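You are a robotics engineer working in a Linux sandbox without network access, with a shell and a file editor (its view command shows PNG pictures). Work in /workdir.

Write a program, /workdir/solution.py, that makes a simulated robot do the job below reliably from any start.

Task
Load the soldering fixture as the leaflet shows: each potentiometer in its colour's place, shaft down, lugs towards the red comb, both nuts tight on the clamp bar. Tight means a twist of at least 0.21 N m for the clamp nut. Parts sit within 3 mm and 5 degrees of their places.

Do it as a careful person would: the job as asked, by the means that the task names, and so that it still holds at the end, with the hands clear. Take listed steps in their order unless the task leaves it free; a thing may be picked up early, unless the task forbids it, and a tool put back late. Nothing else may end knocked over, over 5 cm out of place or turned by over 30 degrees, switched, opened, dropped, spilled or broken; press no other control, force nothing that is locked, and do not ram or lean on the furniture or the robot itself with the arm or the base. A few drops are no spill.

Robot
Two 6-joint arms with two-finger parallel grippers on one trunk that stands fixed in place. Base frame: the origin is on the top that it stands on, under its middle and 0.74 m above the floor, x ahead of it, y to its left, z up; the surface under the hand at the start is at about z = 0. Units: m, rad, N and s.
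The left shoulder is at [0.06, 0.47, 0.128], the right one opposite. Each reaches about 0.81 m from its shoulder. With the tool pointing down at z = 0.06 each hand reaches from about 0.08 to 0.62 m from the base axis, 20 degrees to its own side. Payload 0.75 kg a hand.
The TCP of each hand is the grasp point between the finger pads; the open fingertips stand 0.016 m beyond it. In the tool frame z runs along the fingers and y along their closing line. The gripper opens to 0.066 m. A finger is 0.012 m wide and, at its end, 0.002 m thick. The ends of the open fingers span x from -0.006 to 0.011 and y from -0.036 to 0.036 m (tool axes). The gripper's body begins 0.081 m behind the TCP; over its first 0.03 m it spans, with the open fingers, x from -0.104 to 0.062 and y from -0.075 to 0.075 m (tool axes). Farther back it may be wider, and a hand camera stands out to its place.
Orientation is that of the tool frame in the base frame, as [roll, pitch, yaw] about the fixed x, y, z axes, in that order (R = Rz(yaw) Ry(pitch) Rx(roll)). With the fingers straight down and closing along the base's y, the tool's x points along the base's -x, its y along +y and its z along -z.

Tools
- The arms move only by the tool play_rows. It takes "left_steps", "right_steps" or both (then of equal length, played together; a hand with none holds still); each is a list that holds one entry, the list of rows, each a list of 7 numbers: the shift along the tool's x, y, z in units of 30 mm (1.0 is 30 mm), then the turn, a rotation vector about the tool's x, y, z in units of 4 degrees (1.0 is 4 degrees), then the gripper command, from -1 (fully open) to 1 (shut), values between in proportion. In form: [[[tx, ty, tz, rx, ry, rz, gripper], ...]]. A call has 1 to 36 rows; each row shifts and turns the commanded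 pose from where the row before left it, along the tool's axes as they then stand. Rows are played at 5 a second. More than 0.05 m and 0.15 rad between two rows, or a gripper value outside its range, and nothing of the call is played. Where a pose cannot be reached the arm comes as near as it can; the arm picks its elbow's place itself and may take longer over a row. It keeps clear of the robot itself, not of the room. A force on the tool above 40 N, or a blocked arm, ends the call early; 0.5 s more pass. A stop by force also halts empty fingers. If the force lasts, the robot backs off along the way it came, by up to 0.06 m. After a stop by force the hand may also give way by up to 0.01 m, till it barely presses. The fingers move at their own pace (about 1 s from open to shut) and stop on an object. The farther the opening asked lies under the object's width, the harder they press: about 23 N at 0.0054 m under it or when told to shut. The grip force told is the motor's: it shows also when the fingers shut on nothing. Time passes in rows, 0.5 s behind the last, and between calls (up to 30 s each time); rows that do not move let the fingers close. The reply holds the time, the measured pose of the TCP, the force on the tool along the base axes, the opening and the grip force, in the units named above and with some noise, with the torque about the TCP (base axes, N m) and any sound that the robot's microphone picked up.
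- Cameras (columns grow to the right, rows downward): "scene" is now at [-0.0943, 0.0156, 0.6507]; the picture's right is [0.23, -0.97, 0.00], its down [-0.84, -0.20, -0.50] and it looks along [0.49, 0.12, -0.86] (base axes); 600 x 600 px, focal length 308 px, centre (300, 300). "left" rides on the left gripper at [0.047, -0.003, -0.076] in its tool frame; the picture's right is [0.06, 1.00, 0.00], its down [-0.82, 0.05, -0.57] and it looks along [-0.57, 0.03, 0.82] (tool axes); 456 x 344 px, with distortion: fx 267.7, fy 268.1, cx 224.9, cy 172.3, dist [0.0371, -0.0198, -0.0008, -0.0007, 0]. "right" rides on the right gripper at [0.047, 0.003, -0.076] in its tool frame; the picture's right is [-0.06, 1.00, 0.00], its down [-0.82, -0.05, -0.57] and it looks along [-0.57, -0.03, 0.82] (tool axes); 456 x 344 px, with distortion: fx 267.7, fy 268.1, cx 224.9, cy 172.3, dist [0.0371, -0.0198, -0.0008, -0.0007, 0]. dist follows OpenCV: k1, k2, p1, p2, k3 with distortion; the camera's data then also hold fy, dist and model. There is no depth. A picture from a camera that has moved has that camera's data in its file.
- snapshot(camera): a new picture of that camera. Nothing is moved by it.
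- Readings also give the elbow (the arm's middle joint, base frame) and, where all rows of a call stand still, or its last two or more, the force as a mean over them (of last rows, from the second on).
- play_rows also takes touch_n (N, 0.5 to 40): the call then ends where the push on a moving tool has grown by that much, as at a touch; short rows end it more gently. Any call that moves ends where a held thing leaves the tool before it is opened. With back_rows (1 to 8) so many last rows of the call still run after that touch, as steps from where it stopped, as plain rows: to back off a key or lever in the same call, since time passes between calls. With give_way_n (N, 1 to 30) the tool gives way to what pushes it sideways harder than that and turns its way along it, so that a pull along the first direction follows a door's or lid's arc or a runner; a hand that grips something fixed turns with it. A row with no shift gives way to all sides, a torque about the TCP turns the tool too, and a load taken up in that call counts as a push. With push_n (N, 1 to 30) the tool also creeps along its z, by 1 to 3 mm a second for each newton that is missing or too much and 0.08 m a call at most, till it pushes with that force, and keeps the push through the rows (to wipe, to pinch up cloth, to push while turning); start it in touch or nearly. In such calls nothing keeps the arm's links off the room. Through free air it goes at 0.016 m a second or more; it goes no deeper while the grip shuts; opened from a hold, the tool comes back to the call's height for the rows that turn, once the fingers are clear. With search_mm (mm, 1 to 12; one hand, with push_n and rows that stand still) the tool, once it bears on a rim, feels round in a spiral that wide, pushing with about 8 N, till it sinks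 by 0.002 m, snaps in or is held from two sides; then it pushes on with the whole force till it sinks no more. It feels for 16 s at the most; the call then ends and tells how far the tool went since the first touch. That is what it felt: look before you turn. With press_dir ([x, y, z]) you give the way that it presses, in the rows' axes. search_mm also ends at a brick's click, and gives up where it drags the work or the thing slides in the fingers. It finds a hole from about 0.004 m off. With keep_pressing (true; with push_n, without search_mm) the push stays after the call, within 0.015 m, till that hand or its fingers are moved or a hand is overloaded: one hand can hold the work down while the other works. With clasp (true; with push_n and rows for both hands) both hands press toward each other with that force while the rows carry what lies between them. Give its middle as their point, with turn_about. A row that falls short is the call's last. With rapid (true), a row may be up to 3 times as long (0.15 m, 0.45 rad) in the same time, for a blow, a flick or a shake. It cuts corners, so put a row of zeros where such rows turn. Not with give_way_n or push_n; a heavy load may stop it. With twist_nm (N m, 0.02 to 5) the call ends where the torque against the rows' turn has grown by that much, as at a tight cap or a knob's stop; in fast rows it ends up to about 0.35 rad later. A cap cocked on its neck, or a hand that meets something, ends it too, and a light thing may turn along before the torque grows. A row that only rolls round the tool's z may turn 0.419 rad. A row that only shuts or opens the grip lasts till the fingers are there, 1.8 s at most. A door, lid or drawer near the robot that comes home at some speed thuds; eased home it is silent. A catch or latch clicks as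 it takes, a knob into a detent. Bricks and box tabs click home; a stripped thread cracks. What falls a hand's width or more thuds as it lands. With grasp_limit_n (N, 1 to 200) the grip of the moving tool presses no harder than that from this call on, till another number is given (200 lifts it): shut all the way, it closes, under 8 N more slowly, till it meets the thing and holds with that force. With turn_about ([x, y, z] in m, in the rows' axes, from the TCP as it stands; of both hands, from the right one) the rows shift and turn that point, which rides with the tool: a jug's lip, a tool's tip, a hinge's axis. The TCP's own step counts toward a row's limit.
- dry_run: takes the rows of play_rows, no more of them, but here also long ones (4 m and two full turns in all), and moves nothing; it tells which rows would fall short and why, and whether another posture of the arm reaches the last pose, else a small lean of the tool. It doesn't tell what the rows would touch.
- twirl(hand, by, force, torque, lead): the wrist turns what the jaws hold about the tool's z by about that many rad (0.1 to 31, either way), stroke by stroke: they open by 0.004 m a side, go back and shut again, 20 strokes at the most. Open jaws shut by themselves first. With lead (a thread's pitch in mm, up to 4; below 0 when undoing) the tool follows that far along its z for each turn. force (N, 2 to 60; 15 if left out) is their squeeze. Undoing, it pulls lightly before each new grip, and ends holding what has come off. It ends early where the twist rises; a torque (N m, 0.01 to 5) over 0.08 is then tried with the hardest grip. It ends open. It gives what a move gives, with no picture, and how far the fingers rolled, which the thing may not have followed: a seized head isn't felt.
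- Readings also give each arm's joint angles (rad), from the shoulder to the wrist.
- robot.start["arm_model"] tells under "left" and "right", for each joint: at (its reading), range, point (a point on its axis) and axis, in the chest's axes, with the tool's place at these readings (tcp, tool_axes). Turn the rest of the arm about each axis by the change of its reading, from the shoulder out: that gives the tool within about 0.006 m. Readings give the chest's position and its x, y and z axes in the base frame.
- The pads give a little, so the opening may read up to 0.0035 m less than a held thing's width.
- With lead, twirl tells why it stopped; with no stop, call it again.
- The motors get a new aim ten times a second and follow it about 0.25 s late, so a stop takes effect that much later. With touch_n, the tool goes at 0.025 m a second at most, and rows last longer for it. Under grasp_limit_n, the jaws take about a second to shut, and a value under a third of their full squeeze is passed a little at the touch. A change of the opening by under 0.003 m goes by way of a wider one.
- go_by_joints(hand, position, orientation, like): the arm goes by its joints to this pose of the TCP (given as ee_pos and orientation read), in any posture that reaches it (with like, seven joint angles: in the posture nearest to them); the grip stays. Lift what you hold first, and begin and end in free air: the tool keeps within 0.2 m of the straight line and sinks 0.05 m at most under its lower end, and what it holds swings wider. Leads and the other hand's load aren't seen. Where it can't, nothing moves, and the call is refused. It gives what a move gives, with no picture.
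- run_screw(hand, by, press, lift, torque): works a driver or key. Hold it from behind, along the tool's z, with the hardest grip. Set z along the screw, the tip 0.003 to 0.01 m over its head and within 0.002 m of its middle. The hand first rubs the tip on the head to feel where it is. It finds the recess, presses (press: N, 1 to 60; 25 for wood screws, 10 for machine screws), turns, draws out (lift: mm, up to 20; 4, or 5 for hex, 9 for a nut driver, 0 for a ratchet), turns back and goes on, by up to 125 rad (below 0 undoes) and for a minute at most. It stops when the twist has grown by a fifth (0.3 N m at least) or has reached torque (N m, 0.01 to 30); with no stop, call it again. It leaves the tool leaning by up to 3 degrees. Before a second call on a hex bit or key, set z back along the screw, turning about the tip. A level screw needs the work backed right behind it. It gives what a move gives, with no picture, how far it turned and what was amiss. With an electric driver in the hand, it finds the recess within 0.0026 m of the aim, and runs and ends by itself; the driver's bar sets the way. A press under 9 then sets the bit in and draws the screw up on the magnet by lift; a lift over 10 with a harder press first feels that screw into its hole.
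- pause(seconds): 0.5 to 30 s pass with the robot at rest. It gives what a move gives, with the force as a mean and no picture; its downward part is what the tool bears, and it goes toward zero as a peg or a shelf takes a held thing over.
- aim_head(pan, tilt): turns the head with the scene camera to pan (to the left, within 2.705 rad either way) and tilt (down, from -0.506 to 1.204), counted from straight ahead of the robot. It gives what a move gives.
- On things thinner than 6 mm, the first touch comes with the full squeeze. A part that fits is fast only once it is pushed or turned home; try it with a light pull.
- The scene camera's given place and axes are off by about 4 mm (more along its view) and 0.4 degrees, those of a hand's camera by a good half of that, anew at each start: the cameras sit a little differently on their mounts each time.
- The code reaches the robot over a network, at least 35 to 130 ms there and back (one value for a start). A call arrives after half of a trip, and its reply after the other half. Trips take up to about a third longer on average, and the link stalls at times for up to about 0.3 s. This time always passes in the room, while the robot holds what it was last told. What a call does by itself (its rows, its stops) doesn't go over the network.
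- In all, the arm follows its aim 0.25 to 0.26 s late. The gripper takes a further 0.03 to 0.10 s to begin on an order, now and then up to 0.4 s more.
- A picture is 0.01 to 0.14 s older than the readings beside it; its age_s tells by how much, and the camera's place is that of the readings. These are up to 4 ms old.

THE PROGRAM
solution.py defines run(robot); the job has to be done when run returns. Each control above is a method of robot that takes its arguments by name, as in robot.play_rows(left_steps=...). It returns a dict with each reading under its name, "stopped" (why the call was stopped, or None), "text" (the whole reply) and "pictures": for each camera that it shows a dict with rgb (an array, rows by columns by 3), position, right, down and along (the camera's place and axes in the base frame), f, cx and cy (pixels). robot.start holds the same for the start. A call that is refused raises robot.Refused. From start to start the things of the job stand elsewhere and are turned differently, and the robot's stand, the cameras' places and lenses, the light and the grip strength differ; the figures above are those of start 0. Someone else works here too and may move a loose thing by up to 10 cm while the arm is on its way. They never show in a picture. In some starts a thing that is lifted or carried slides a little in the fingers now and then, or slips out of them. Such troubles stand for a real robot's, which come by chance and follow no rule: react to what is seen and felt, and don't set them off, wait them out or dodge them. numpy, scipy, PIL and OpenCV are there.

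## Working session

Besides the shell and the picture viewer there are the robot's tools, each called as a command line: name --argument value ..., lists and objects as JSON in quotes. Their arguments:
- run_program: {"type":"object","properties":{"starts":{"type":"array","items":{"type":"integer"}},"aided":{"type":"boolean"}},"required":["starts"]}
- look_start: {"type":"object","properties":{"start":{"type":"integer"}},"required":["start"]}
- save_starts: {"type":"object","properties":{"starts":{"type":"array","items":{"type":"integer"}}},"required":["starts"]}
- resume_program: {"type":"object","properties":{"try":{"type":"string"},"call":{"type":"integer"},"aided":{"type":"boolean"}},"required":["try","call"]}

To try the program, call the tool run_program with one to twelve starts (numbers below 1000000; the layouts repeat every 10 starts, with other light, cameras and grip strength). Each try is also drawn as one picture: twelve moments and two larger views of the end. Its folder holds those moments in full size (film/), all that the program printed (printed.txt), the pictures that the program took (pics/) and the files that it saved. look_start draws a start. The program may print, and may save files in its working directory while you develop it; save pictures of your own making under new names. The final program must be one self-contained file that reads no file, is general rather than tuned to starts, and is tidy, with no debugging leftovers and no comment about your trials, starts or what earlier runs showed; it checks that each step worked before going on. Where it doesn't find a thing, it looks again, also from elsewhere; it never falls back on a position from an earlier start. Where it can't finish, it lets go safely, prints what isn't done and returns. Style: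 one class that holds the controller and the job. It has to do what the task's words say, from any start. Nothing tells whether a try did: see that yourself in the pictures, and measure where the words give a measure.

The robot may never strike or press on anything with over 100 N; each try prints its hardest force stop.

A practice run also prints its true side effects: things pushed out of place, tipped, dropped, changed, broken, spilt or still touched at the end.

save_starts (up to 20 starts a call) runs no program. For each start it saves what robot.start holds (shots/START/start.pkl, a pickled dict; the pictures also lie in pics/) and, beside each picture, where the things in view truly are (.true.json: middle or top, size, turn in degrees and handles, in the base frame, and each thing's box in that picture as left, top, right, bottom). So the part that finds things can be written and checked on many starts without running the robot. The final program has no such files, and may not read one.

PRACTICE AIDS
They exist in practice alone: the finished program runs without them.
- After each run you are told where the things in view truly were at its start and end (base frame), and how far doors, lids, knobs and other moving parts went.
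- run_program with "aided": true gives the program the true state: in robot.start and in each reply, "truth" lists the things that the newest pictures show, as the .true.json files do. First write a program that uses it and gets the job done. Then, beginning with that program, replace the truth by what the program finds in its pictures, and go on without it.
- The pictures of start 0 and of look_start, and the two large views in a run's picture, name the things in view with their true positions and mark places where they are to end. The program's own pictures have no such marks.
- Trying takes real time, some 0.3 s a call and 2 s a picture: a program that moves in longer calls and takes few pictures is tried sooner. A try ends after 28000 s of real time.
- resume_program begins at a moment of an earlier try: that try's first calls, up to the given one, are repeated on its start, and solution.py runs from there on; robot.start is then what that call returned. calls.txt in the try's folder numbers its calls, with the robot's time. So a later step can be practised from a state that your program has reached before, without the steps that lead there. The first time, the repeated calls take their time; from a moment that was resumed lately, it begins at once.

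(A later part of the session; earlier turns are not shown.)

```bash
cd /workdir; sed -n 266,432p src/20_class.py
```

```text
                points = apply(to_camera @ pose, box(*corners.T))
                if points[:, 2].min() < 0.01 < points[:, 2].max():
                    points = apply(to_camera @ pose, bulk([corners / MM], 15).cloud)
                if len(points := points[points[:, 2] > 0.01]):
                    cv2.fillConvexPoly(free, cv2.convexHull(np.int32(self.pixels(view, points).round())), 0)
        return free

    # ------------------------------------------------------------------ matching outlines

    def outline(self, view, name):
        """The visible outline of a thing: pixels, outward normals and how the unknowns move them."""
        thing = self.things[name]
        model, eye = self.shapes[thing.kind], self.eye(view)
        relative = inverse(eye) @ self.pose(name)
        origin = inverse(relative)[:3, 3]
        sight = model.at - origin
        index = np.flatnonzero(np.sum(sight * model.face_a, 1) * np.sum(sight * model.face_b, 1) < 0)
        points = apply(relative, model.at[index])
        pixel = self.pixels(view, points)
        along = self.pixels(view, apply(relative, model.at[index] + model.along[index])) - pixel
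        outward = unit(np.cross(sight[index], model.along[index]))
        outward *= np.sign(np.sum(outward * (model.face_a + model.face_b)[index], 1))[:, None]
        beside = model.at[index] + outward * np.linalg.norm(sight[index], axis=1)[:, None] * 1.5 / view.focal[0]
        free = self.free_pixels(view) if not thing.kind.startswith("finger") else np.pad(
            np.ones(np.subtract(view.rgb.shape[:2], 8)), 4)
        column, row = np.clip(pixel.round(), 0, np.subtract(free.shape[::-1], 1)).astype(int).T
        keep = (points[:, 2] > 0.02) & (free[row, column] > 0) & (model.rank[index] < np.linalg.norm(along, axis=1) / 2)
        behind = crossings(origin, beside, model.boxes + np.array([[0.05], [-0.05]]) * MM)
        behind[model.owner[index, None] == np.arange(len(model.boxes))] = np.inf
        keep &= behind.min(axis=1) > np.where(model.owner[index] < 0, 0.98, 2)
        keep[keep] = ~self.hidden(eye[:3, 3], apply(self.pose(name), beside[keep]), [view.camera, name])
        index, points, pixel = index[keep], points[keep], pixel[keep]
        normal = unit(along[keep][:, ::-1] * (1, -1))
        normal *= np.sign(np.sum(normal * (self.pixels(view, apply(relative, beside[keep])) - pixel), 1))[:, None]
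        pull = np.column_stack([normal, -np.sum(normal * points[:, :2], 1) / points[:, 2]]) * view.focal[0] / points[:, 2:]
        return SimpleNamespace(name=name, view=view, pixel=pixel, normal=normal, tone=model.tone[index],
                               crosswise=np.abs(unit(model.along[index])[:, 0]) < 0.5,
                               rough=np.hypot(1, KNURL * (thing.kind == "nut") * view.focal[0] / points[:, 2]),
                               rows=np.hstack([pull, np.cross(points, pull)]),
                               twists=adjoint(inverse(eye)) @ (self.thing_twists(name) - self.eye_twists(view)))

    def scan(self, edge, reach):
        """Reads the picture across each outline point: offsets, how well a sharp edge fits there, and its steepness."""
        offsets = np.arange(-reach - 5, reach + 5.1, 0.5)
        grid = edge.pixel[:, None] + offsets[:, None] * edge.normal[:, None]
        sideways = 0.7 * edge.normal[:, None, ::-1] * (1, -1)
        rgb = sum(cv2.remap(edge.view.rgb, np.float32(grid + k * sideways), None, cv2.INTER_LINEAR,
                            borderMode=cv2.BORDER_REPLICATE) for k in (-1, 0, 1)) / 3
        light = (rgb / 140) ** GAMMA
        fits = np.zeros((len(grid), len(offsets) - 18))
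        for tone in set(edge.tone):
            level = tone_of(rgb[edge.tone == tone], tone)
            step, slope = level[:, 6:-12] - level[:, 12:-6], level[:, :-18] - level[:, 18:]
            fits[edge.tone == tone] = step - np.maximum(slope - step, 0) * 0.6
        if not self.things[edge.name].kind.startswith("finger"):
            fits *= cv2.remap(self.free_pixels(edge.view, 2), np.float32(grid[:, 9:-9]), None, cv2.INTER_NEAREST)
        return offsets[9:-9], fits, np.linalg.norm(light[:, 10:-8] - light[:, 8:-10], axis=2)

    def find_edges(self, edge, limit):
        """Sets each outline point's distance to the edge that it most likely is, and the trust in that."""
        spread = np.sqrt(np.sum(edge.rows @ (edge.twists @ self.covariance @ edge.twists.T) * edge.rows, 1))
        spread = np.maximum(np.minimum(spread, limit), edge.rough)
        offsets, fits, steep = self.scan(edge, int(2.5 * spread.max() + 1))
        peak = np.zeros(steep.shape, bool)
        peak[:, 1:-1] = (steep[:, 1:-1] >= steep[:, :-2]) & (steep[:, 1:-1] > steep[:, 2:])
        fits = cv2.dilate(fits, np.ones((1, DIL)))
        score = peak * np.clip(fits, 0, 0.8) * np.exp(-0.25 * (offsets / spread[:, None]) ** 2)
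        rows, best = np.arange(len(score)), np.clip(score.argmax(axis=1), 1, len(offsets) - 2)
        before, at, after = (steep[rows, best + k] for k in (-1, 0, 1))
        edge.gap = offsets[best] + 0.25 * np.clip((before - after) / np.minimum(before - 2 * at + after, -1e-6), -1, 1)
        edge.trust = peak[rows, best] * np.clip(fits[rows, best] * 4 - 0.6, 0, 1)
        edge.spread = spread

    def search(self, edges):
        """Moves the state to the best of many draws from its uncertainty, for outlines that may be far off."""
        values, vectors = np.linalg.eigh(self.covariance)
        root = vectors * np.sqrt(np.maximum(values, 0))
        moves = [edge.rows @ edge.twists @ root for edge in edges]
        _, sizes, basis = np.linalg.svd(np.vstack(moves), full_matrices=False)
        basis = basis[sizes > 0.7 * np.sqrt(sum(map(len, moves)))]
        if not len(basis):
            return
        moves = [move @ basis.T for move in moves]
        scans = [self.scan(edge, int(min(3.5 * np.linalg.norm(move, axis=1).max() + 3, 70))) for edge, move in zip(edges, moves)]
        draws, width = self.random.normal(size=(1500, len(basis))) * 1.2, 1.0
        for _ in range(7):
            score = -0.004 * np.sum(draws ** 2, axis=1)
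            for move, (offsets, fits, _) in zip(moves, scans):
                blur = max(0.6 * width * np.sqrt(np.mean(np.sum(move ** 2, 1))), 1)
                thin = slice(None, None, len(move) // 120 + 1)
                field = cv2.GaussianBlur(np.clip(fits[thin], 0, 0.7), (int(3 * blur) * 2 + 1, 1), blur) * max(blur / 3, 1)
                place = np.clip((draws @ move[thin].T - offsets[0]) * 2, 0, len(offsets) - 1).round().astype(int)
                score += field[np.arange(len(field)), place].mean(axis=1) * len(move) / sum(map(len, moves))
            best = draws[np.argsort(-score)[:30]]
            width *= 0.55
            draws = np.vstack([best, np.repeat(best, 25, axis=0) + self.random.normal(size=(750, len(basis))) * width * 0.6])
        self.state = self.state + root @ (best[0] @ basis)

    def outlines(self, views, names):
        found = [self.outline(view, name) for view in views for name in names if self.in_sight(view, name)]
        return [edge for edge in found if len(edge.pixel) >= 10]

    def in_sight(self, view, name):
        if view.camera == "scene" and self.things[name].kind in COLOURS:
            return False
        points = apply(inverse(self.eye(view)) @ self.pose(name), self.shapes[self.things[name].kind].at[::7])
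        pixels = self.pixels(view, points[points[:, 2] > 0.02])
        return np.any(np.all((pixels > 0) & (pixels < view.rgb.shape[1::-1]), axis=1))

    def refine(self, views, names, prior):
        """One robust Kalman update from the outlines; returns the new covariance and each thing's matching share."""
        spread = self.covariance
        edges, posterior = [], spread
        for limit in (4, 3, 1.5, 1):
            edges = self.outlines(views, names)
            for edge in edges:
                self.find_edges(edge, limit)
            origin = self.state.copy()
            for cut in (2.5, 1.6, 1.0, 1.0):
                information, pull = np.zeros_like(spread), np.zeros(len(prior))
                for edge in edges:
                    edge.miss = edge.gap - edge.rows @ (edge.twists @ (self.state - origin))
                    weight = edge.trust * np.clip(1 - (edge.miss / (cut * (edge.spread + 0.3))) ** 2, 0, 1) ** 2
                    weight /= edge.view.noise ** 2 * (1 + len(weight) / 80)
                    bias = np.column_stack([edge.normal, np.ones(len(weight))]) * edge.view.bias
                    weighted = edge.rows.T * weight
                    weighted -= weighted @ bias @ np.linalg.solve(np.eye(3) + bias.T * weight @ bias, bias.T * weight)
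                    information += edge.twists.T @ (weighted @ edge.rows) @ edge.twists
                    pull += edge.twists.T @ (weighted @ (edge.gap + edge.rows @ (edge.twists @ (origin - prior))))
                posterior = np.linalg.solve(np.eye(len(prior)) + spread @ information, spread)
                self.state = prior + posterior @ pull
        self.edges = edges
        return (posterior + posterior.T) / 2, {name: self.share([edge for edge in edges if edge.name == name])
                                               for name in dict.fromkeys(edge.name for edge in edges)}

    def share(self, edges):
        """The share of one thing's outline that matches; a bar's long edges do not make up for its ends."""
        hits = np.concatenate([(edge.trust > 0.2) & (np.abs(edge.miss) < edge.rough) for edge in edges])
        ends = hits[np.concatenate([edge.crosswise for edge in edges])]
        return min(hits.mean(), ends.mean() + 0.25 if self.things[edges[0].name].kind in BARS and len(ends) > 12 else 1)

    def fit(self, views, names, *searches):
        """Refines the state from these pictures, after a wide search for each group of things in `searches`.

        Returns the matching share of each thing in sight. Things that match badly leave the state as it is.
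        """
        prior = self.state.copy()
        for group in searches:
            if edges := self.outlines(views, group):
                self.search(edges)
        covariance, match = self.refine(views, names, prior)
        good = [name for name in match if match[name] >= self.MATCH]
        if not good:
            self.state, covariance = prior, self.covariance
        elif len(good) < len(match):
            covariance, again = self.refine(views, good, prior)
            match.update(again)
        self.covariance = covariance
        return match

    def fit_fingers(self, view):
        """Finds how the hand's camera sits, from the open fingers."""
        names = [f"finger{s}" for s in (-1, 1)]
        for name, s in zip(names, (-1, 1)):
            self.put(name, name, shift(y=s * self.arms[view.camera].opening / 2), [0.1, 0.1, 0.1, 0.2, 0.2, 0.2], view.camera)
        match = self.fit([view], names, names)
        for name in names:
```

```bash
cd /workdir; cat src/30_motion.py src/35_plan.py src/40_look.py
```

```text
    # ------------------------------------------------------------------ moving

    def note(self, reply):
        """Takes in a reply's readings; the fine TCP position sharpens the coarsely rounded angles."""
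        for hand, arm in self.arms.items():
            q = arm.signs * np.array(reply[hand + "_joint angles"])[arm.joints]
            read, tcp, twists = self.read_pose(reply, hand), self.links(hand, q)[-1], self.joint_twists(hand, q)
            rows = np.vstack([12 * (twists[:3] + np.cross(twists[3:].T, tcp[:3, 3]).T), twists[3:], np.eye(6)])
            misses = np.r_[12 * (read - tcp)[:3, 3], turn_of(read @ inverse(tcp)), np.zeros(6)]
            arm.q = q + np.linalg.lstsq(rows, misses, rcond=None)[0]
            arm.opening, arm.push = reply[hand + "_opening"], reply[hand + "_wrist_force"][2]
            arm.twist = reply[hand + "_wrist_torque"][2]
        return reply

    def play(self, hand, aims):
        """Commands these joint angles, one set a row; a row that would be too long is split."""
        arm = self.arms[hand]
        rows, ends = [], []
        for aim in aims:
            start = ends[-1] if ends else arm.aim
            step = inverse(self.links(hand, start)[-1]) @ self.links(hand, aim)[-1]
            parts = int(max(np.linalg.norm(step[:3, 3]) / 0.046, np.linalg.norm(turn_of(step)) / 0.14)) + 1
            if np.array_equal(aim[:5], start[:5]):
                parts = int(abs(aim[5] - start[5]) / 0.4) + 1
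            for part in range(1, parts + 1):
                before = ends[-1] if ends else arm.aim
                ends.append(start + (aim - start) * part / parts)
                step = inverse(self.links(hand, before)[-1]) @ self.links(hand, ends[-1])[-1]
                rows.append(np.r_[step[:3, 3] / 0.03, turn_of(step) / (4 * DEG), arm.grip].round(9).tolist())
        for first in range(0, len(rows), 36):
            reply = self.note(self.robot.play_rows(**{hand + "_steps": [rows[first:first + 36]]}))
            arm.aim = ends[first:first + 36][-1]
            if reply["stopped"] or "out of reach" in reply["text"]:
                self.guess_aim(hand)
                raise RuntimeError(f"the {hand} arm stopped: {reply['stopped'] or 'out of reach'}")

    def guess_aim(self, hand):
        """Notes that the arm's aim is known only roughly, as after a stop."""
        arm = self.arms[hand]
        arm.aim = arm.q - (self.lag(hand, arm.q, True) + self.lag(hand, arm.q, False)) / 2
        arm.aim_known = False

    def regain_aim(self, hand):
        """Gives the arm an aim that is known exactly, about where it is; for free air."""
        arm = self.arms[hand]
        self.guess_aim(hand)
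        pose = self.links(hand, arm.aim)[-1]
        readings = np.zeros(7)
        readings[arm.joints] = arm.signs * arm.aim
        self.note(self.robot.go_by_joints(hand=hand, position=pose[:3, 3].tolist(), like=readings.tolist(),
                                          orientation=Rotation.from_matrix(pose[:3, :3]).as_euler("xyz").tolist()))
        arm.aim_known = True

    def lag(self, hand, q, rising):
        """How far each joint comes to rest off its aim, by the way that it came; the shoulder's grows with its load."""
        _, shoulder, elbow, _, wrist, tcp = self.links(hand, np.r_[0, q[1:]])
        lever = np.dot((0.3, 0.45, 0.25), [link[0, 3] - shoulder[0, 3] for link in (elbow, wrist, tcp)])
        sag = np.eye(6)[1] * max(lever, 0.08)
        weight = np.array([0, 0.008, 0.014, 0, 0, 0]) * (self.load_of(hand) == "nest")
        return self.arms[hand].learnt + weight + np.where(rising, self.RISING_LAG + 0.015 * sag, self.FALLING_LAG + 0.108 * sag)

    def slack(self, hand):
        """How far each joint's aim has to go before the joint turns back."""
        return self.lag(hand, self.arms[hand].q, False) - self.lag(hand, self.arms[hand].q, True)

    def glide(self, hand, path, touching=False):
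        """Drives the joints along a path of one set of angles a row, and learns their lag unless they may touch."""
        arm = self.arms[hand]
        q, aim, rising, slack = arm.q, arm.aim, arm.rising, self.slack(hand)
        aims, moved = [], np.zeros(6, bool)
        for goal in path:
            moving = np.abs(goal - q) > np.where((goal > q) == rising, 1e-4, 0.05 * slack)
            turning = moving & ((goal > q) != rising)
            rising = rising ^ turning
            if turning.any():
                aim = np.where(turning, q - self.lag(hand, q, rising), aim)
                aims.append(aim)
            q = np.where(moving, goal, q)
            aim = np.where(moving, q - self.lag(hand, q, rising), aim)
            aims.append(aim)
            moved |= moving
        arm.rising = rising
        self.play(hand, aims)
        if not touching and arm.push < self.TOUCH:
            surprise = moved * (arm.q - arm.aim - self.lag(hand, arm.q, rising))
            arm.learnt = arm.learnt + 0.5 * np.clip(surprise, -0.02, 0.02)

    def line(self, hand, pose, pace=0.012, touching=False):
        """Moves the tool straight to a pose nearby."""
        start = self.tool(hand)
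        step, turn = (pose - start)[:3, 3], turn_of(inverse(start) @ pose)
        rows = max(np.linalg.norm(step), 0.15 * np.linalg.norm(turn)) / pace
        path = [self.joints_for(hand, shift(*share * step) @ start @ frame(turn=share * turn)) for share in ramp(rows)]
        if any(q is None for q in path):
            raise RuntimeError(f"the {hand} hand cannot reach along a line")
        self.glide(hand, path, touching)

    def lift(self, hand, height):
        """Raises the arm's aim straight up, wherever it lies, as far as the arm reaches."""
        start = self.links(hand, self.arms[hand].aim)[-1]
        aims = [self.solve(hand, shift(z=share * height) @ start) for share in ramp(height / 0.01)]
        self.play(hand, [aim for aim in aims if aim is not None])

    def roll(self, hand, angle):
        """Rolls the wrist briskly to this angle of its joint."""
        arm = self.arms[hand]
        arm.rising = np.r_[arm.rising[:5], angle > arm.aim[5]]
        self.play(hand, [np.r_[arm.aim[:5], angle]])

    def grip(self, hand, opening):
        """Opens the fingers so far, or shuts them for an opening of zero."""
        arm = self.arms[hand]
        arm.grip = 1 - 2 * opening / FULL_OPENING
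        self.play(hand, [arm.aim])

    def rates(self, hand, key):
        """How each joint moves a frame that rides on the tool, in that frame's axes."""
        to_key = inverse(self.tool(hand) @ key) @ self.footing(hand)
        return adjoint(to_key) @ self.joint_twists(hand, self.arms[hand].q + self.value(hand)[:6])

    def correction(self, hand, key, goal, tolerance):
        """Joint steps that bring a frame on the tool to a goal. A joint stays if moving it would blur more than
        it mends, as after a turn back."""
        arm, slack, scale = self.arms[hand], self.slack(hand), in_units(tolerance)
        rows = self.rates(hand, key) / scale[:, None]
        wanted = twist_of(inverse(self.tool(hand) @ key) @ goal) / scale
        options = []
        for used in map(np.array, product((False, True), repeat=6)):
            step = np.zeros(6)
            step[used] = np.linalg.lstsq(rows[:, used], wanted, rcond=None)[0]
            blur = used * np.where((step > 0) == arm.rising, 8e-4, 1.2e-3 + 0.06 * slack)
            options.append((np.sum((wanted - rows @ step) ** 2) + np.sum((rows * blur) ** 2) + used.any(), step))
        return min(options, key=lambda option: option[0])[1]

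    def settle(self, hand, key, goal, tolerance):
        """Nudges the joints till a frame on the tool is about at a goal."""
        for _ in range(4):
            step = self.correction(hand, key, goal, tolerance)
            if not step.any() or self.arms[hand].push > 2 * self.TOUCH:
                break
            self.glide(hand, [self.arms[hand].q + step])

    # ------------------------------------------------------------------ keeping clear

    def reach(self, hand, pose):
        """Joint angles for this tool pose, or None if there are none that work well."""
        q = self.joints_for(hand, pose)
        return q if q is not None and np.all((self.POSTURES[:, 0] < q) & (q < self.POSTURES[:, 1])) else None

    def radius(self, hand, pose):
        return np.linalg.norm((pose[:3, 3] - self.arms[hand].shoulder)[:2])

    def load_of(self, hand):
        return next((name for name, thing in self.things.items() if thing.hand == hand), None)

    def room(self, hand, skip=()):
        """What this arm must not meet: the walls alone, and everything."""
        bench = self.pose("plate") if "plate" in self.things else shift(z=-2)
        walls = [(bench, self.WALLS_BULK)]
        return merged(walls), merged(walls + [(bench, self.CLUTTER_BULK)] + self.bodies([hand, self.load_of(hand), *skip]))

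    def gaps(self, hand, q, room, opening, load=None):
        """How clear the arm's links and the hand with its load are of the room, and how high the hand is."""
        upper_arm, forearm, gripper = self.arm_bodies(hand, q, opening)
        carried = [gripper] + ([(gripper[0] @ self.local_pose(load), self.shapes[self.things[load].kind])] if load else [])
        return np.array([min(distance(*upper_arm, room[0]), distance(*forearm, room[1])),
                         min(distance(*body, room[1]) for body in carried),
                         min(apply(pose, body.cloud)[:, 2].min() for pose, body in carried)])

    def rows_between(self, hand, start, goal):
        """How many rows a move by the joints takes."""
        step = inverse(self.links(hand, start)[-1]) @ self.links(hand, goal)[-1]
        return max(np.linalg.norm(step[:3, 3]) / 0.04, np.linalg.norm(turn_of(step)) / 0.125, np.abs(goal - start).max() / 0.135)

    def waypoints(self, hand, start, goal):
        """Places to pass through: above both ends, farther in and out, and in the open between them."""
        found = []
        for q, out, up in product((start, goal), (0, 0.05, 0.12, -0.06, -0.14), (0.025, 0.07, 0.15)):
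            found.append(self.reach(hand, shift(out * np.cos(q[0]), out * np.sin(q[0]), up) @ self.tool(hand, q)))
        for share, radius, height in product((0, 0.5, 1), (0.3, 0.42), (0.15, 0.27)):
            base = start[0] + share * (goal[0] - start[0])
            place = (*self.arms[hand].shoulder[:2] + radius * np.array([np.cos(base), np.sin(base)]), height)
            if (q := self.reach(hand, tool_down(place, base))) is not None:
                found += [np.r_[q[:5], roll] for roll in {0: [start[5]], 1: [goal[5]]}.get(share, [start[5], goal[5]])]
        farthest = max(LIFTING_REACH, self.radius(hand, self.tool(hand, goal)) + MM) if self.load_of(hand) == "nest" else np.inf
        return [q for q in found if q is not None and self.radius(hand, self.tool(hand, q)) < farthest]

    def route(self, hand, goal, opening, margin):
        """The quickest chain of joint moves to a goal that keeps a margin (less near its ends), or None."""
        start, room, load = self.arms[hand].q, self.room(hand), self.load_of(hand)
        ends = [(self.tool(hand, q)[:3, 3], self.gaps(hand, q, room, opening, load)) for q in (start, goal)]

        def clear(q):
            place = self.tool(hand, q)[:3, 3]
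            need = np.min([gaps - MM + 12 * margin * np.linalg.norm(place - end) * np.array([0.3, 1, 3]) for end, gaps in ends]
                          + [(margin, margin, 0.036 + margin)], axis=0)
            return np.all(self.gaps(hand, q, room, opening, load) >= need)

        def passable(a, b):
            count = int(self.rows_between(hand, a, b) * 2.5) + 3
            shares = sorted((np.arange(count) + 0.5) / count, key=lambda share: share * count * 0.618 % 1)
            return all(clear(a + (b - a) * share) for share in [0.03, 0.97, *shares])

        if passable(start, goal):
            return [start, goal]
        nodes = [start, goal, *filter(clear, self.waypoints(hand, start, goal))]
        costs = np.array([[self.rows_between(hand, a, b) + 3 for b in nodes] for a in nodes])
        costs[0, 1], passed = np.inf, set()
        while (before := dijkstra(costs, indices=0, return_predecessors=True)[1])[1] >= 0:
            chain = [1]
            while chain[0]:
                chain.insert(0, before[chain[0]])
            for edge in set(zip(chain, chain[1:])) - passed:
                if not passable(nodes[edge[0]], nodes[edge[1]]):
                    costs[edge] = costs[edge[::-1]] = np.inf
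                    break
                passed.add(edge)
            else:
                return [nodes[index] for index in chain]
        return None

    def travel(self, hand, pose, opening=None):
        """Brings the tool to a pose by a clear way; an empty hand may change its opening meanwhile."""
        arm = self.arms[hand]
        if not arm.aim_known:
            self.regain_aim(hand)
        goal = self.joints_for(hand, pose)
        widest = max(arm.opening, opening or 0)
        chains = (self.route(hand, goal, widest, margin) for margin in (0.018, 0.009, 0.004) if goal is not None)
        if not (chain := next(filter(None, chains), None)):
            raise RuntimeError(f"the {hand} arm has no clear way")
        if opening:
            arm.grip = 1 - 2 * opening / FULL_OPENING
        care = 1.6 if self.load_of(hand) == "nest" else 1
        self.glide(hand, [a + (b - a) * share for a, b in zip(chain, chain[1:])
                          for share in ramp(max(care * self.rows_between(hand, a, b), 1.1))])
        if opening and abs(arm.opening - opening) > 1.5 * MM:
            self.grip(hand, opening)

    def park(self, hand):
        """Takes an arm to its side, out of the other's way and the head's view."""
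        pose = tool_down((0.33, 0.42 * SIDE[hand], 0.28), 0)
        if np.abs(twist_of(inverse(self.tool(hand)) @ pose) / in_units([40, 40, 40, 20, 20, 20])).max() > 1:
            self.travel(hand, pose)

    def park_both(self):
        for hand in ("right", "left"):
            self.park(hand)

    # ------------------------------------------------------------------ looking

    def view(self, camera):
        return self.make_view(camera, self.robot.snapshot(camera=camera)["pictures"][camera])

    def look(self, views, name=None):
        """Fits everything known to these pictures, with a wider search for one thing."""
        names = [each for each, thing in self.things.items()
                 if thing.kind != "leaflet" and (thing.examined or thing.kind not in COLOURS)]
        large = [each for each in self.named("plate", "rack", *BARS) if each != name and not self.things[each].hand]
        return self.fit(views, names, large, [name] if name else [])

    def face(self, hand, point, span, headings=range(0, 360, 30), leans=(0, 15, -15, 30, -30, 45), skip=()):
        """Brings a hand's camera to see a point from a distance, in the open part of its picture."""
        sight = self.mount(hand)[:3, 3] + span * np.array([-np.sin(17 * DEG), 0, np.cos(17 * DEG)])
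        options, room = [], self.room(hand)
        for heading, lean, farther in product(headings, leans, (0, 0.035, 0.08)):
            pose = tool_down(point, heading * DEG, lean * DEG) @ shift(*-sight * (1 + farther / span))
            if (q := self.reach(hand, pose)) is not None:
                cost = self.rows_between(hand, self.arms[hand].q, q) + abs(lean - leans[0]) / 2 + farther / 0.003
                options.append((cost, q, pose))
        for _, q, pose in sorted(options, key=lambda option: option[0]):
            if np.all(self.gaps(hand, q, room, FULL_OPENING) > (0.012, 0.02, 0.05)) and not self.hidden(
                    (pose @ self.mount(hand))[:3, 3], np.array([point]), [hand, *skip])[0]:
                return self.travel(hand, pose, FULL_OPENING)
        raise RuntimeError(f"the {hand} camera has no clear view")

    def calibrate(self, hand):
        """Looks at the bench in several postures, so that the arm's errors become known."""
        plate = self.pose("plate")
        if hand == "left":
            plans = [((-170, -25), 0.3, 0, 0), ((-160, -25), 0.22, -90, 15), ((-160, -25), 0.19, 60, -15), ((150, -25), 0.2, -60, 20)]
        else:
            plans = [((230, -50), 0.3, 60, 0), ((170, -30), 0.22, 90, 20), ((270, -60), 0.2, 0, -10), ((250, -90), 0.2, 160, 0)]
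        self.park(self.other(hand))
        good = 0
        for place, span, heading, lean in plans:
            self.face(hand, apply(plate, np.array([*place, 30]) * MM), span, [heading + turn for turn in (0, 30, -30, 60, -60)],
                      [lean + more for more in (0, 15, -15, 30)], self.named(*COLOURS, "nut"))
            view = self.view(hand)
            large = self.named("plate", "rack", *BARS)
            good += max(self.fit([view], large + self.named("nut"), large).values(), default=0) > 0.7
        if good < 2:
            raise RuntimeError(f"the {hand} camera's pictures do not fit the bench")

    def survey(self):
        """Looks over the bench from the head: notes the parts that are new or have moved, forgets those gone."""
        view = self.view("scene")
        match = self.look([view])
        for kind in BARS:
            if kind not in self.things or not self.things[kind].seated:
                self.find_block(view, kind)
        for name in self.named("nut"):
            if not self.things[name].seated and match.get(name, 0) < 0.7:
                self.forget(name)
        step = self.open_step()
        if step and step.kind == "nut" and not step.part:
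            self.start_nut(self.new_name("nut"), step)
            if self.fit([view], [step.part]).get(step.part, 0) < 0.7:
                self.drop_nut(step)
        self.spot_pots(view)
        self.spot_nuts(view)

    def seek(self, kind):
        """Looks for a missing part from the head, then with the hands' cameras all over the bench."""
        self.park_both()
        self.survey()
        for x, y in ((0, -40), (-170, 60), (-300, 0), (-170, -150), (0, -200), (40, 110), (200, -180), (220, 60), (350, -100)):
            if self.loose(kind):
                return
            hand = "left" if x < 100 else "right"
            self.park(self.other(hand))
            try:
                self.face(hand, apply(self.pose("plate"), (x * MM, y * MM, 0.02)), 0.27, skip=list(self.things))
            except RuntimeError as trouble:
                print("trouble:", trouble)
                continue
            view = self.view(hand)
            self.look([view])
            if kind in BARS:
                self.find_block(view, kind)
            self.spot_pots(view)
            self.spot_nuts(view)
        if not self.loose(kind):
            raise RuntimeError(f"no loose {kind} part is in sight")

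    def examine(self, name):
        """Finds how a potentiometer stands, from close by, and does the same for its neighbours."""
        centre = apply(self.pose(name), (0, 0, 0.026))
        hand = "left" if np.linalg.norm((centre - self.arms["left"].shoulder)[:2]) < 0.62 else "right"
        self.park(self.other(hand))
        self.things[name].examined = False
        self.face(hand, centre, 0.145, skip=self.named(*COLOURS))
        view = self.view(hand)
        self.look([view])
        self.spot_pots(view)
        for each in self.named(*COLOURS):
            pixel, size = self.pot_pixel(view, each)
            if not self.things[each].examined and (each == name or size > 21 and self.shows(view, each, pixel, 2 * size)):
                self.identify([view], each)
        if name not in self.things or not self.things[name].examined:
            if name in self.things:
                self.forget(name)
            raise RuntimeError("a potentiometer was not where it had been seen")
```

```bash
cd /workdir; cat src/50_handle.py
```

```text
    # ------------------------------------------------------------------ choosing how to move a part

    @staticmethod
    def other(hand):
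        return "right" if hand == "left" else "left"

    def wide(self, name):
        """The opening with which the fingers pass a part's sides."""
        return (WIDTH[self.things[name].kind] + 11) * MM

    def holds(self, hand, name, pose, among, room, rise=0.028, farthest=LIFTING_REACH):
        """The cost of each grasp with which a hand can come down on a part at this pose."""
        found = {}
        if name == "nest" and self.radius(hand, pose) > farthest:
            return found
        for index in among:
            grasp = grasps(self.things[name].kind)[index]
            tool = pose @ grasp.pose
            if lean_of(tool) > 56 * DEG or abs(tool[2, 1]) > 0.6:
                continue
            q, above = self.reach(hand, tool), self.reach(hand, shift(z=rise) @ tool)
            if q is None or above is None:
                continue
            gaps = self.gaps(hand, q, room, self.wide(name))
            if np.all(gaps > (0.005, 0.001, 0.002)):
                gaps = np.minimum(gaps, self.gaps(hand, above, room, self.wide(name)))
                tight = np.maximum(1 - gaps / (0.018, 0.005, 0.003), 0) @ (4, 5, 2)
                stretched = max(0.9 - above[2], 0) * 5
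                if np.all(gaps > (0.005, 0.001, 0.002)):
                    found[index] = (lean_of(tool) / 0.4) ** 2 + tight + stretched + 0.1 * abs(q[5]) + grasp.cost
        return found

    def spots(self, name, hand, skip=()):
        """Free poses on the table that this hand and the left one reach, the better ones first."""
        kind, cell, corner = self.things[name].kind, 4 * MM, np.array([-0.3, -0.6])
        free = np.ones((320, 300), np.uint8)
        fixed = [(self.pose("plate"), each) for each in (self.WALLS_BULK, self.CLUTTER_BULK)]
        for pose, body in self.bodies([*SIDE, name, *skip]) + fixed:
            for low, high in body.boxes[body.boxes[:, 0, 2] < 0.05]:
                cv2.fillConvexPoly(free, cv2.convexHull(np.int32((apply(pose, box(*zip(low, high)))[:, :2] - corner) / cell)), 0)
        room = cv2.distanceTransform(free, cv2.DIST_L2, 5) * cell
        places = np.array([(x, y, 0) for x, y in product(np.arange(0.05, 0.55, 0.012), np.arange(-0.25, 0.5, 0.012))])
        places = places[self.on_bench(places, 40)]
        radii = np.array([np.linalg.norm((places - self.arms[each].shoulder)[:, :2], axis=1) for each in ("left", hand)])
        strain = np.maximum(np.abs(radii - 0.42) - 0.11, 0).sum(axis=0) / 0.03
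        if kind not in BARS and hand == "left":
            strain += np.maximum(0.2 - places[:, 1], 0) / 0.06
        if kind == "nest":
            spare = np.minimum(LIFTING_REACH - radii[0], LOWERING_REACH - radii[1])
            strain = np.where(spare > 0, np.maximum(0.05 - spare, 0) / 0.015, np.inf)
        options = []
        for rest, yaw in product(rests(kind), np.arange(0, 360, 10 if kind in BARS else 45) * DEG):
            outline = apply(spin(z=yaw) @ rest, self.shapes[kind].cloud[::5])
            column, row = np.int32((places[:, None] + outline)[..., :2] / cell - corner / cell).T
            gap = room[row, column].min(axis=0)
            cost = np.where(gap > 0.012, strain + np.maximum((0.03 if kind in BARS else 0.06) - gap, 0) / 0.01, np.inf)
            cost += self.random.random(len(cost))
            options += [(cost[k], shift(*places[k]) @ spin(z=yaw) @ rest) for k in np.argsort(cost)[:3] if cost[k] < np.inf]
        return [pose for _, pose in sorted(options, key=lambda option: option[0])]

    def plan(self, name, step, skip=()):
        """The next move of a part, or None: hand, grasp, and its seat or a spot on the table from which it gets on."""
        kind = self.things[name].kind
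        ways = grasps(kind)
        rooms = {hand: self.room(hand, [name, *SIDE, *skip]) for hand in SIDE}
        takes = {hand: self.holds(hand, name, self.pose(name), range(len(ways)), rooms[hand]) for hand in SIDE}
        steep = [k for k, way in enumerate(ways) if lean_of(way.pose) < step.lean * DEG + 0.01]
        seats = [(2 * cost + self.awkwardness(step, seat @ ways[k].pose), k, seat) for seat in step.seats
                 for k, cost in self.holds("left", name, self.pose(step.base) @ seat, steep, rooms["left"], step.rise + 0.012).items()]
        direct = [(cost + takes["left"][k], k, seat) for cost, k, seat in seats if k in takes["left"]]
        if direct:
            _, k, seat = min(direct, key=lambda option: option[0])
            return SimpleNamespace(hand="left", grasp=ways[k], seat=seat, spot=None)
        stages = [{k: cost for cost, k, _ in sorted(seats, key=lambda option: -option[0])}]
        if kind in COLOURS:
            stages += [{k: 0 for k, way in enumerate(ways) if lean_of(way.pose) < limit * DEG} for limit in (51, 141)]
        return next(filter(None, (self.stopover(name, takes, wanted, rooms, skip) for wanted in stages if seats)), None)

    def blocker(self, name, step):
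        """A loose part that leaves no way for this one."""
        ends = np.array([self.pose(name), self.pose(step.base) @ step.seats[0]])[:, :3, 3]
        skip = sorted(set(self.loose(*WIDTH)) - {name}, key=lambda each: np.linalg.norm(ends - self.pose(each)[:3, 3], axis=1).min())
        for count in range(1, len(skip) + 1):
            if self.plan(name, step, skip[:count]):
                return skip[count - 1]
        raise RuntimeError(f"no hand can bring {step.label} to its place")

    def stopover(self, name, takes, wanted, rooms, skip=()):
        """The best move of a part to a spot on the table, or None."""
        options = [option for hand in SIDE if takes[hand]
                   for option in islice(self.stopovers(name, hand, takes[hand], wanted, rooms, skip), 10)]
        if not options:
            return None
        _, hand, k, spot = min(options, key=lambda option: option[0])
        return SimpleNamespace(hand=hand, grasp=grasps(self.things[name].kind)[k], seat=None, spot=spot)

    def stopovers(self, name, hand, takes, wanted, rooms, skip):
        """Spots where a hand can leave a part so that the left one gets a wanted grasp: cost, hand, grasp, spot."""
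        ways = grasps(self.things[name].kind)
        for rank, spot in enumerate(self.spots(name, hand, skip)):
            onward = [k for k in wanted if lean_of(spot @ ways[k].pose) < 56 * DEG]
            if onward and (puts := self.holds(hand, name, spot, takes, rooms[hand], farthest=LOWERING_REACH)):
                if again := self.holds("left", name, spot, onward, rooms["left"]):
                    k = min(puts, key=lambda k: puts[k] + takes[k])
                    yield puts[k] + takes[k] + min(again[j] + wanted[j] for j in again) + 0.03 * rank, hand, k, spot

    @staticmethod
    def awkwardness(step, tool):
        """The camera best looks to the left: the other hand watches a bar's right end, and a nut gets a whole stroke."""
        return 4 * (1 - tool[0, 0]) if step.kind == "nut" else 2.0 * (step.kind in BARS and tool[0, 0] < 0)

    # ------------------------------------------------------------------ taking and leaving a part

    def confirm(self, hand, name):
        """Checks from just above that a part still lies where it was, and refines that."""
        kind = self.things[name].kind
        self.loosen(name, in_units([0.4, 0.4, 0.2, 0.2, 0.2, 0.3]))
        views = [self.view(camera) for camera in ([hand, "scene"] if kind in BARS else [hand])]
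        if self.look(views, name).get(name, 0) < 0.62:
            self.things[name].examined = False
            raise RuntimeError(f"the {kind} part has been moved")

    def shut_on(self, hand, kind):
        self.grip(hand, 0)
        if not -4.5 < self.arms[hand].opening / MM - WIDTH[kind] < 1.5:
            raise RuntimeError(f"the fingers did not shut on the {kind} part")

    def pick(self, hand, name, grasp):
        """Takes a part and lifts it a little."""
        kind, hover = self.things[name].kind, shift(z=0.028)
        self.park(self.other(hand))
        self.travel(hand, hover @ self.pose(name) @ grasp.pose, self.wide(name))
        self.confirm(hand, name)
        key, pose = inverse(grasp.pose) @ grasp.pinch, self.pose(name)
        if np.linalg.norm((pose @ grasp.pinch - self.tool(hand) @ key)[:2, 3]) > 2.5 * MM:
            self.line(hand, shift(z=0.024) @ pose @ grasp.pose)
        self.line(hand, shift(z=1 * MM) @ pose @ grasp.pose)
        if (self.tool(hand) @ key - pose @ grasp.pinch)[2, 3] > 5 * MM:
            raise RuntimeError(f"the fingers met something above the {kind} part")
        self.settle(hand, key, pose @ grasp.pinch, [0.5, 0.35, 0.5, 0.7, 0.7, 0.7])
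        self.shut_on(hand, kind)
        pinch = inverse(self.tool(hand)) @ pose @ grasp.pinch
        squared = frame(pinch[:3, 3] * (1, 0, 1), (0, turn_of(pinch)[1], 0))
        self.put(name, kind, squared @ inverse(grasp.pinch), [0] * 6, hand)
        self.things[name].pinch = grasp.pinch
        self.loosen(name, in_units([0.7, 0.25, 0.5, 0.3, 0.8, 0.3]), grasp.pinch)
        self.line(hand, hover @ self.tool(hand))

    def carrying(self, name, pose):
        """The tool pose at which a held part has this pose."""
        return pose @ inverse(self.local_pose(name))

    def check_load(self, name, cameras):
        """Measures a held part, which may have slid in the fingers, and the things about it."""
        thing, views = self.things[name], [self.view(camera) for camera in cameras]
        self.loosen(name, in_units([2 if thing.kind in BARS else 0.25, 0.05, 0.25, 0.05, 0.5, 0.05]), thing.pinch)
        match = self.look(views, name).get(name, 0)
        if match < 0.72:
            self.loosen(name, in_units([5, 0.3, 4, 0.5, 6, 0.5]), thing.pinch)
            match = self.fit(views, [name], [name]).get(name, 0)
        if match < self.MATCH:
            raise RuntimeError(f"the {thing.kind} part has shifted in the fingers")

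    def release(self, name, pose, spread):
        """Lets go of a part that rests at this pose and lifts the hand off it."""
        hand, kind = self.things[name].hand, self.things[name].kind
        self.grip(hand, self.wide(name))
        self.put(name, kind, pose, spread)
        self.things[name].examined = True
        self.line(hand, shift(z=0.028) @ self.tool(hand))

    def lower(self, name, pose):
        """Sets a held part down on what bears it at this pose. Returns how far above that it stays."""
        hand = self.things[name].hand
        for beyond in (1.2, 3, 5):
            self.line(hand, self.carrying(name, shift(z=-beyond * MM) @ pose), 0.005, touching=True)
            height = (self.pose(name) - pose)[2, 3]
            if height < 0.6 * MM or self.arms[hand].push > self.TOUCH:
                break
        return height

    def put_down(self, name, spot):
        """Sets a held part on the table."""
        hand, kind = self.things[name].hand, self.things[name].kind
        self.travel(hand, self.carrying(name, shift(z=0.03) @ spot))
        self.check_load(name, [hand, "scene"] if kind in BARS else [hand])
        self.line(hand, self.carrying(name, shift(z=5 * MM) @ spot))
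        self.settle(hand, self.local_pose(name), shift(z=4 * MM) @ spot, [3, 3, 2, 0.7, 0.7, 0.7])
        if self.lower(name, spot) > 4 * MM:
            raise RuntimeError(f"the {kind} part met something on its way down")
        self.release(name, shift(*(self.pose(name) - spot)[:2, 3]) @ spot, [1.5, 1.5, 0.2, 0.2, 0.2, 1])
        self.things[name].examined = False

    def move_aside(self, name):
        """Takes a loose part that is in the way to a free spot."""
        kind = self.things[name].kind
        if kind in COLOURS and not self.things[name].examined:
            self.examine(name)
        rooms = {hand: self.room(hand, [name, *SIDE]) for hand in SIDE}
        among = range(len(grasps(kind)))
        takes = {hand: self.holds(hand, name, self.pose(name), among, rooms[hand]) for hand in SIDE}
        if not (move := self.stopover(name, takes, dict.fromkeys(among, 0), rooms)):
            raise RuntimeError(f"no hand can take the {kind} part out of the way")
        self.pick(move.hand, name, move.grasp)
        self.put_down(name, move.spot)

    def set_aside(self, name):
        """Gets rid of a held part whose pose in the fingers is in doubt: feels it down onto a free spot."""
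        hand = self.things[name].hand
        self.lift(hand, max(0.078 - self.pose(name)[2, 3], 5 * MM))
        room, opening = self.room(hand), self.wide(name)
        tools = [self.carrying(name, spot) for spot in self.spots(name, hand)]
        for tool in sorted(tools, key=lambda tool: lean_of(tool) > 45 * DEG):
            joints = [self.reach(hand, shift(z=height) @ tool) for height in (0, 0.04)]
            if all(q is not None and np.all(self.gaps(hand, q, room, opening) > (0.01, 0.005, 0.001)) for q in joints):
                break
        else:
            raise RuntimeError("there is no free spot to set a part down")
        self.travel(hand, shift(z=0.04) @ tool)
        for height in np.arange(0.02, -0.002, -0.004):
            if self.arms[hand].push < self.TOUCH:
                self.line(hand, shift(z=height) @ tool, 0.005, touching=True)
        self.grip(hand, opening)
        self.forget(name)

    # ------------------------------------------------------------------ fitting a part

    def insert(self, name, step, seat):
        """Brings a held part over its pins or hole and dips it till it goes in."""
        cameras, tolerance = ["left"], [0.3, 0.3, 1.2, 0.7, 0.7, 0.7]

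        def at(height, aside=(0, 0)):
            return shift(*aside, step.rise + height * MM) @ self.pose(step.base) @ seat

        self.travel("left", self.carrying(name, at(14)))
        if step.kind in BARS:
            cameras, tolerance = ["left", "right", "scene"], [0.3, 0.3, 1.2, 0.6, 0.25, 0.12]
            end = apply(at(0), (STUD_X * MM * seat[0, 0], 0, 0))
            self.face("right", end, 0.17, range(30, 151, 15), (30, 20, 40, 50), [name, "plate", "nest", "comb"])
        self.check_load(name, cameras)
        for attempt in range(9):
            aside = (attempt > 2) * 0.8 * MM * np.array([np.cos(2.4 * attempt), np.sin(2.4 * attempt)])
            self.line("left", self.carrying(name, at(5, aside)), 0.005)
            self.check_load(name, cameras)
            self.settle("left", self.local_pose(name), at(2.5, aside), tolerance)
            self.line("left", self.carrying(name, at(-4 if step.kind == "nut" else -5, aside)), 0.003, touching=True)
            miss = (self.pose(name) - at(0))[:3, 3] / MM
            if np.hypot(*miss[:2]) < 1.6 and self.catch_thread() if step.kind == "nut" else miss[2] < -2.6:
                return
            self.line("left", self.carrying(name, at(10)), 0.005, touching=True)
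        raise RuntimeError(f"{step.label} did not go in")

    def sits(self, step):
        """Whether a step's part is where it belongs, as far as is known."""
        error = twist_of(inverse(self.pose(step.base) @ step.seat) @ self.pose(step.part))
        return np.all(np.abs(error) < in_units([2, 2, 2.2, 4, 4, 4.3]))

    def seat(self, name, step, seat):
        """Lowers a part that has gone in to its seat, lets go and checks how it sits."""
        if self.lower(name, self.pose(step.base) @ seat) > 6 * MM:
            raise RuntimeError(f"{step.label} does not go down to its seat")
        spread = [0.5, 0.5, 1, 1.5, 1.5, 2] if step.kind in COLOURS else [0.4, 0.4, 0.3, 0.5, 0.1, 0.2]
        self.release(name, self.pose(step.base) @ seat, spread)
        step.part, step.seat = name, seat
        if self.look([self.view("left")], name).get(name, 0) < self.MATCH or not self.sits(step):
            step.part = None
            raise RuntimeError(f"{step.label} does not sit right")
        self.things[name].seated = True

    # ------------------------------------------------------------------ the nuts

    def catch_thread(self):
        """Gives a nut that is pressed on its stud a first stroke, and tries it with a light pull."""
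        before = self.arms["left"].aim[5]
        self.roll("left", self.STROKE / 2)
        pressed = self.tool("left")
        self.line("left", shift(z=4.5 * MM) @ pressed, 0.003, touching=True)
        caught = (self.tool("left") - pressed)[2, 3] < 2 * MM
        if not caught:
            self.lift("left", 4 * MM)
            self.roll("left", before)
        return caught

    def note_nut(self, name, step, height):
        """Notes a nut as standing on its stud, this far above the clamp bar."""
        step.part, step.seat = name, step.seats[0]
        self.put(name, "nut", self.pose(step.base) @ step.seat @ shift(z=height), [0.4, 0.4, 1, 0.3, 0.3, 0.05])
        self.things[name].seated = True

    def start_nut(self, name, step):
        """Notes a nut as having had its first stroke."""
        step.turned = self.STROKE
        self.note_nut(name, step, step.rise - 0.002)

    def drop_nut(self, step):
        """Notes that a nut is not on its stud after all."""
        self.forget(step.part)
        step.part = None
        for each in self.todo:
            each.done &= each is not step and each.kind != "twist"

    def nut_height(self, step):
        return (inverse(self.pose(step.base) @ step.seat) @ self.pose(step.part))[2, 3]

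    def round_nut(self, step, above=0.0, heading=None):
        """The tool pose with the fingers round a nut on its stud, by default rolled as they are."""
        x, y = -self.tool("left")[:2, 0]
        centre = apply(self.pose(step.base) @ step.seat, (0, 0, self.nut_height(step) + 0.0198 + above))
        return tool_down(centre, np.arctan2(y, x) if heading is None else heading)

    def visit_nut(self, step):
        """Brings the open fingers down round a nut on its stud, if the camera sees it there."""
        self.park("right")
        self.travel("left", self.round_nut(step, 0.028, -90 * DEG), self.wide(step.part))
        self.note_nut(step.part, step, self.nut_height(step))
        if self.look([self.view("left")], step.part).get(step.part, 0) < self.MATCH:
            self.drop_nut(step)
            raise RuntimeError(f"{step.label} is not on its stud")
        self.line("left", self.round_nut(step))
        self.settle("left", np.eye(4), self.round_nut(step), [0.5, 0.5, 1, 0.7, 0.7, 10])

    def grip_nut(self, step):
        """Rolls the open fingers back for a stroke and shuts them on the nut."""
        self.roll("left", -self.STROKE / 2)
        self.settle("left", np.eye(4), self.round_nut(step), [0.7, 0.7, 1.5, 1, 1, 10])
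        self.shut_on("left", "nut")

    def run_down(self, step):
        """Spins a nut down, stroke by stroke, till it is a turn or two above the clamp bar."""
        while step.turned < 2 * np.pi * (step.rise - 0.0026) / PITCH:
            self.grip_nut(step)
            step.turned += self.STROKE
            self.roll("left", self.STROKE / 2)
            self.grip("left", self.wide(step.part))
            self.note_nut(step.part, step, self.nut_height(step) - PITCH * self.STROKE / (2 * np.pi))
        self.lift("left", 0.028)

    def feel_stroke(self):
        """Turns a gripped nut in small steps. True once the wrist feels it tight, or the fingers give way to it."""
        arm = self.arms["left"]
        narrowest = arm.opening
        for angle in np.arange(arm.aim[5] + 0.22, self.STROKE / 2, 0.22):
            self.roll("left", angle)
            narrowest = min(narrowest, arm.opening)
            if arm.twist > (self.TORQUE if arm.opening > narrowest + 0.2 * MM else 1.45 * self.TORQUE):
                return True
            if narrowest < (WIDTH["nut"] - 3.6) * MM:
                break
        return False

    def tighten(self, step):
        """Turns a nut that has been run down till it is tight on the clamp bar."""
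        self.visit_nut(step)
        self.note_nut(step.part, step, 0)
        for _ in range(7):
            self.grip_nut(step)
            tight = self.feel_stroke()
            self.grip("left", self.wide(step.part))
            if tight:
                return self.lift("left", 0.028)
        raise RuntimeError(f"{step.label} does not get tight")
```

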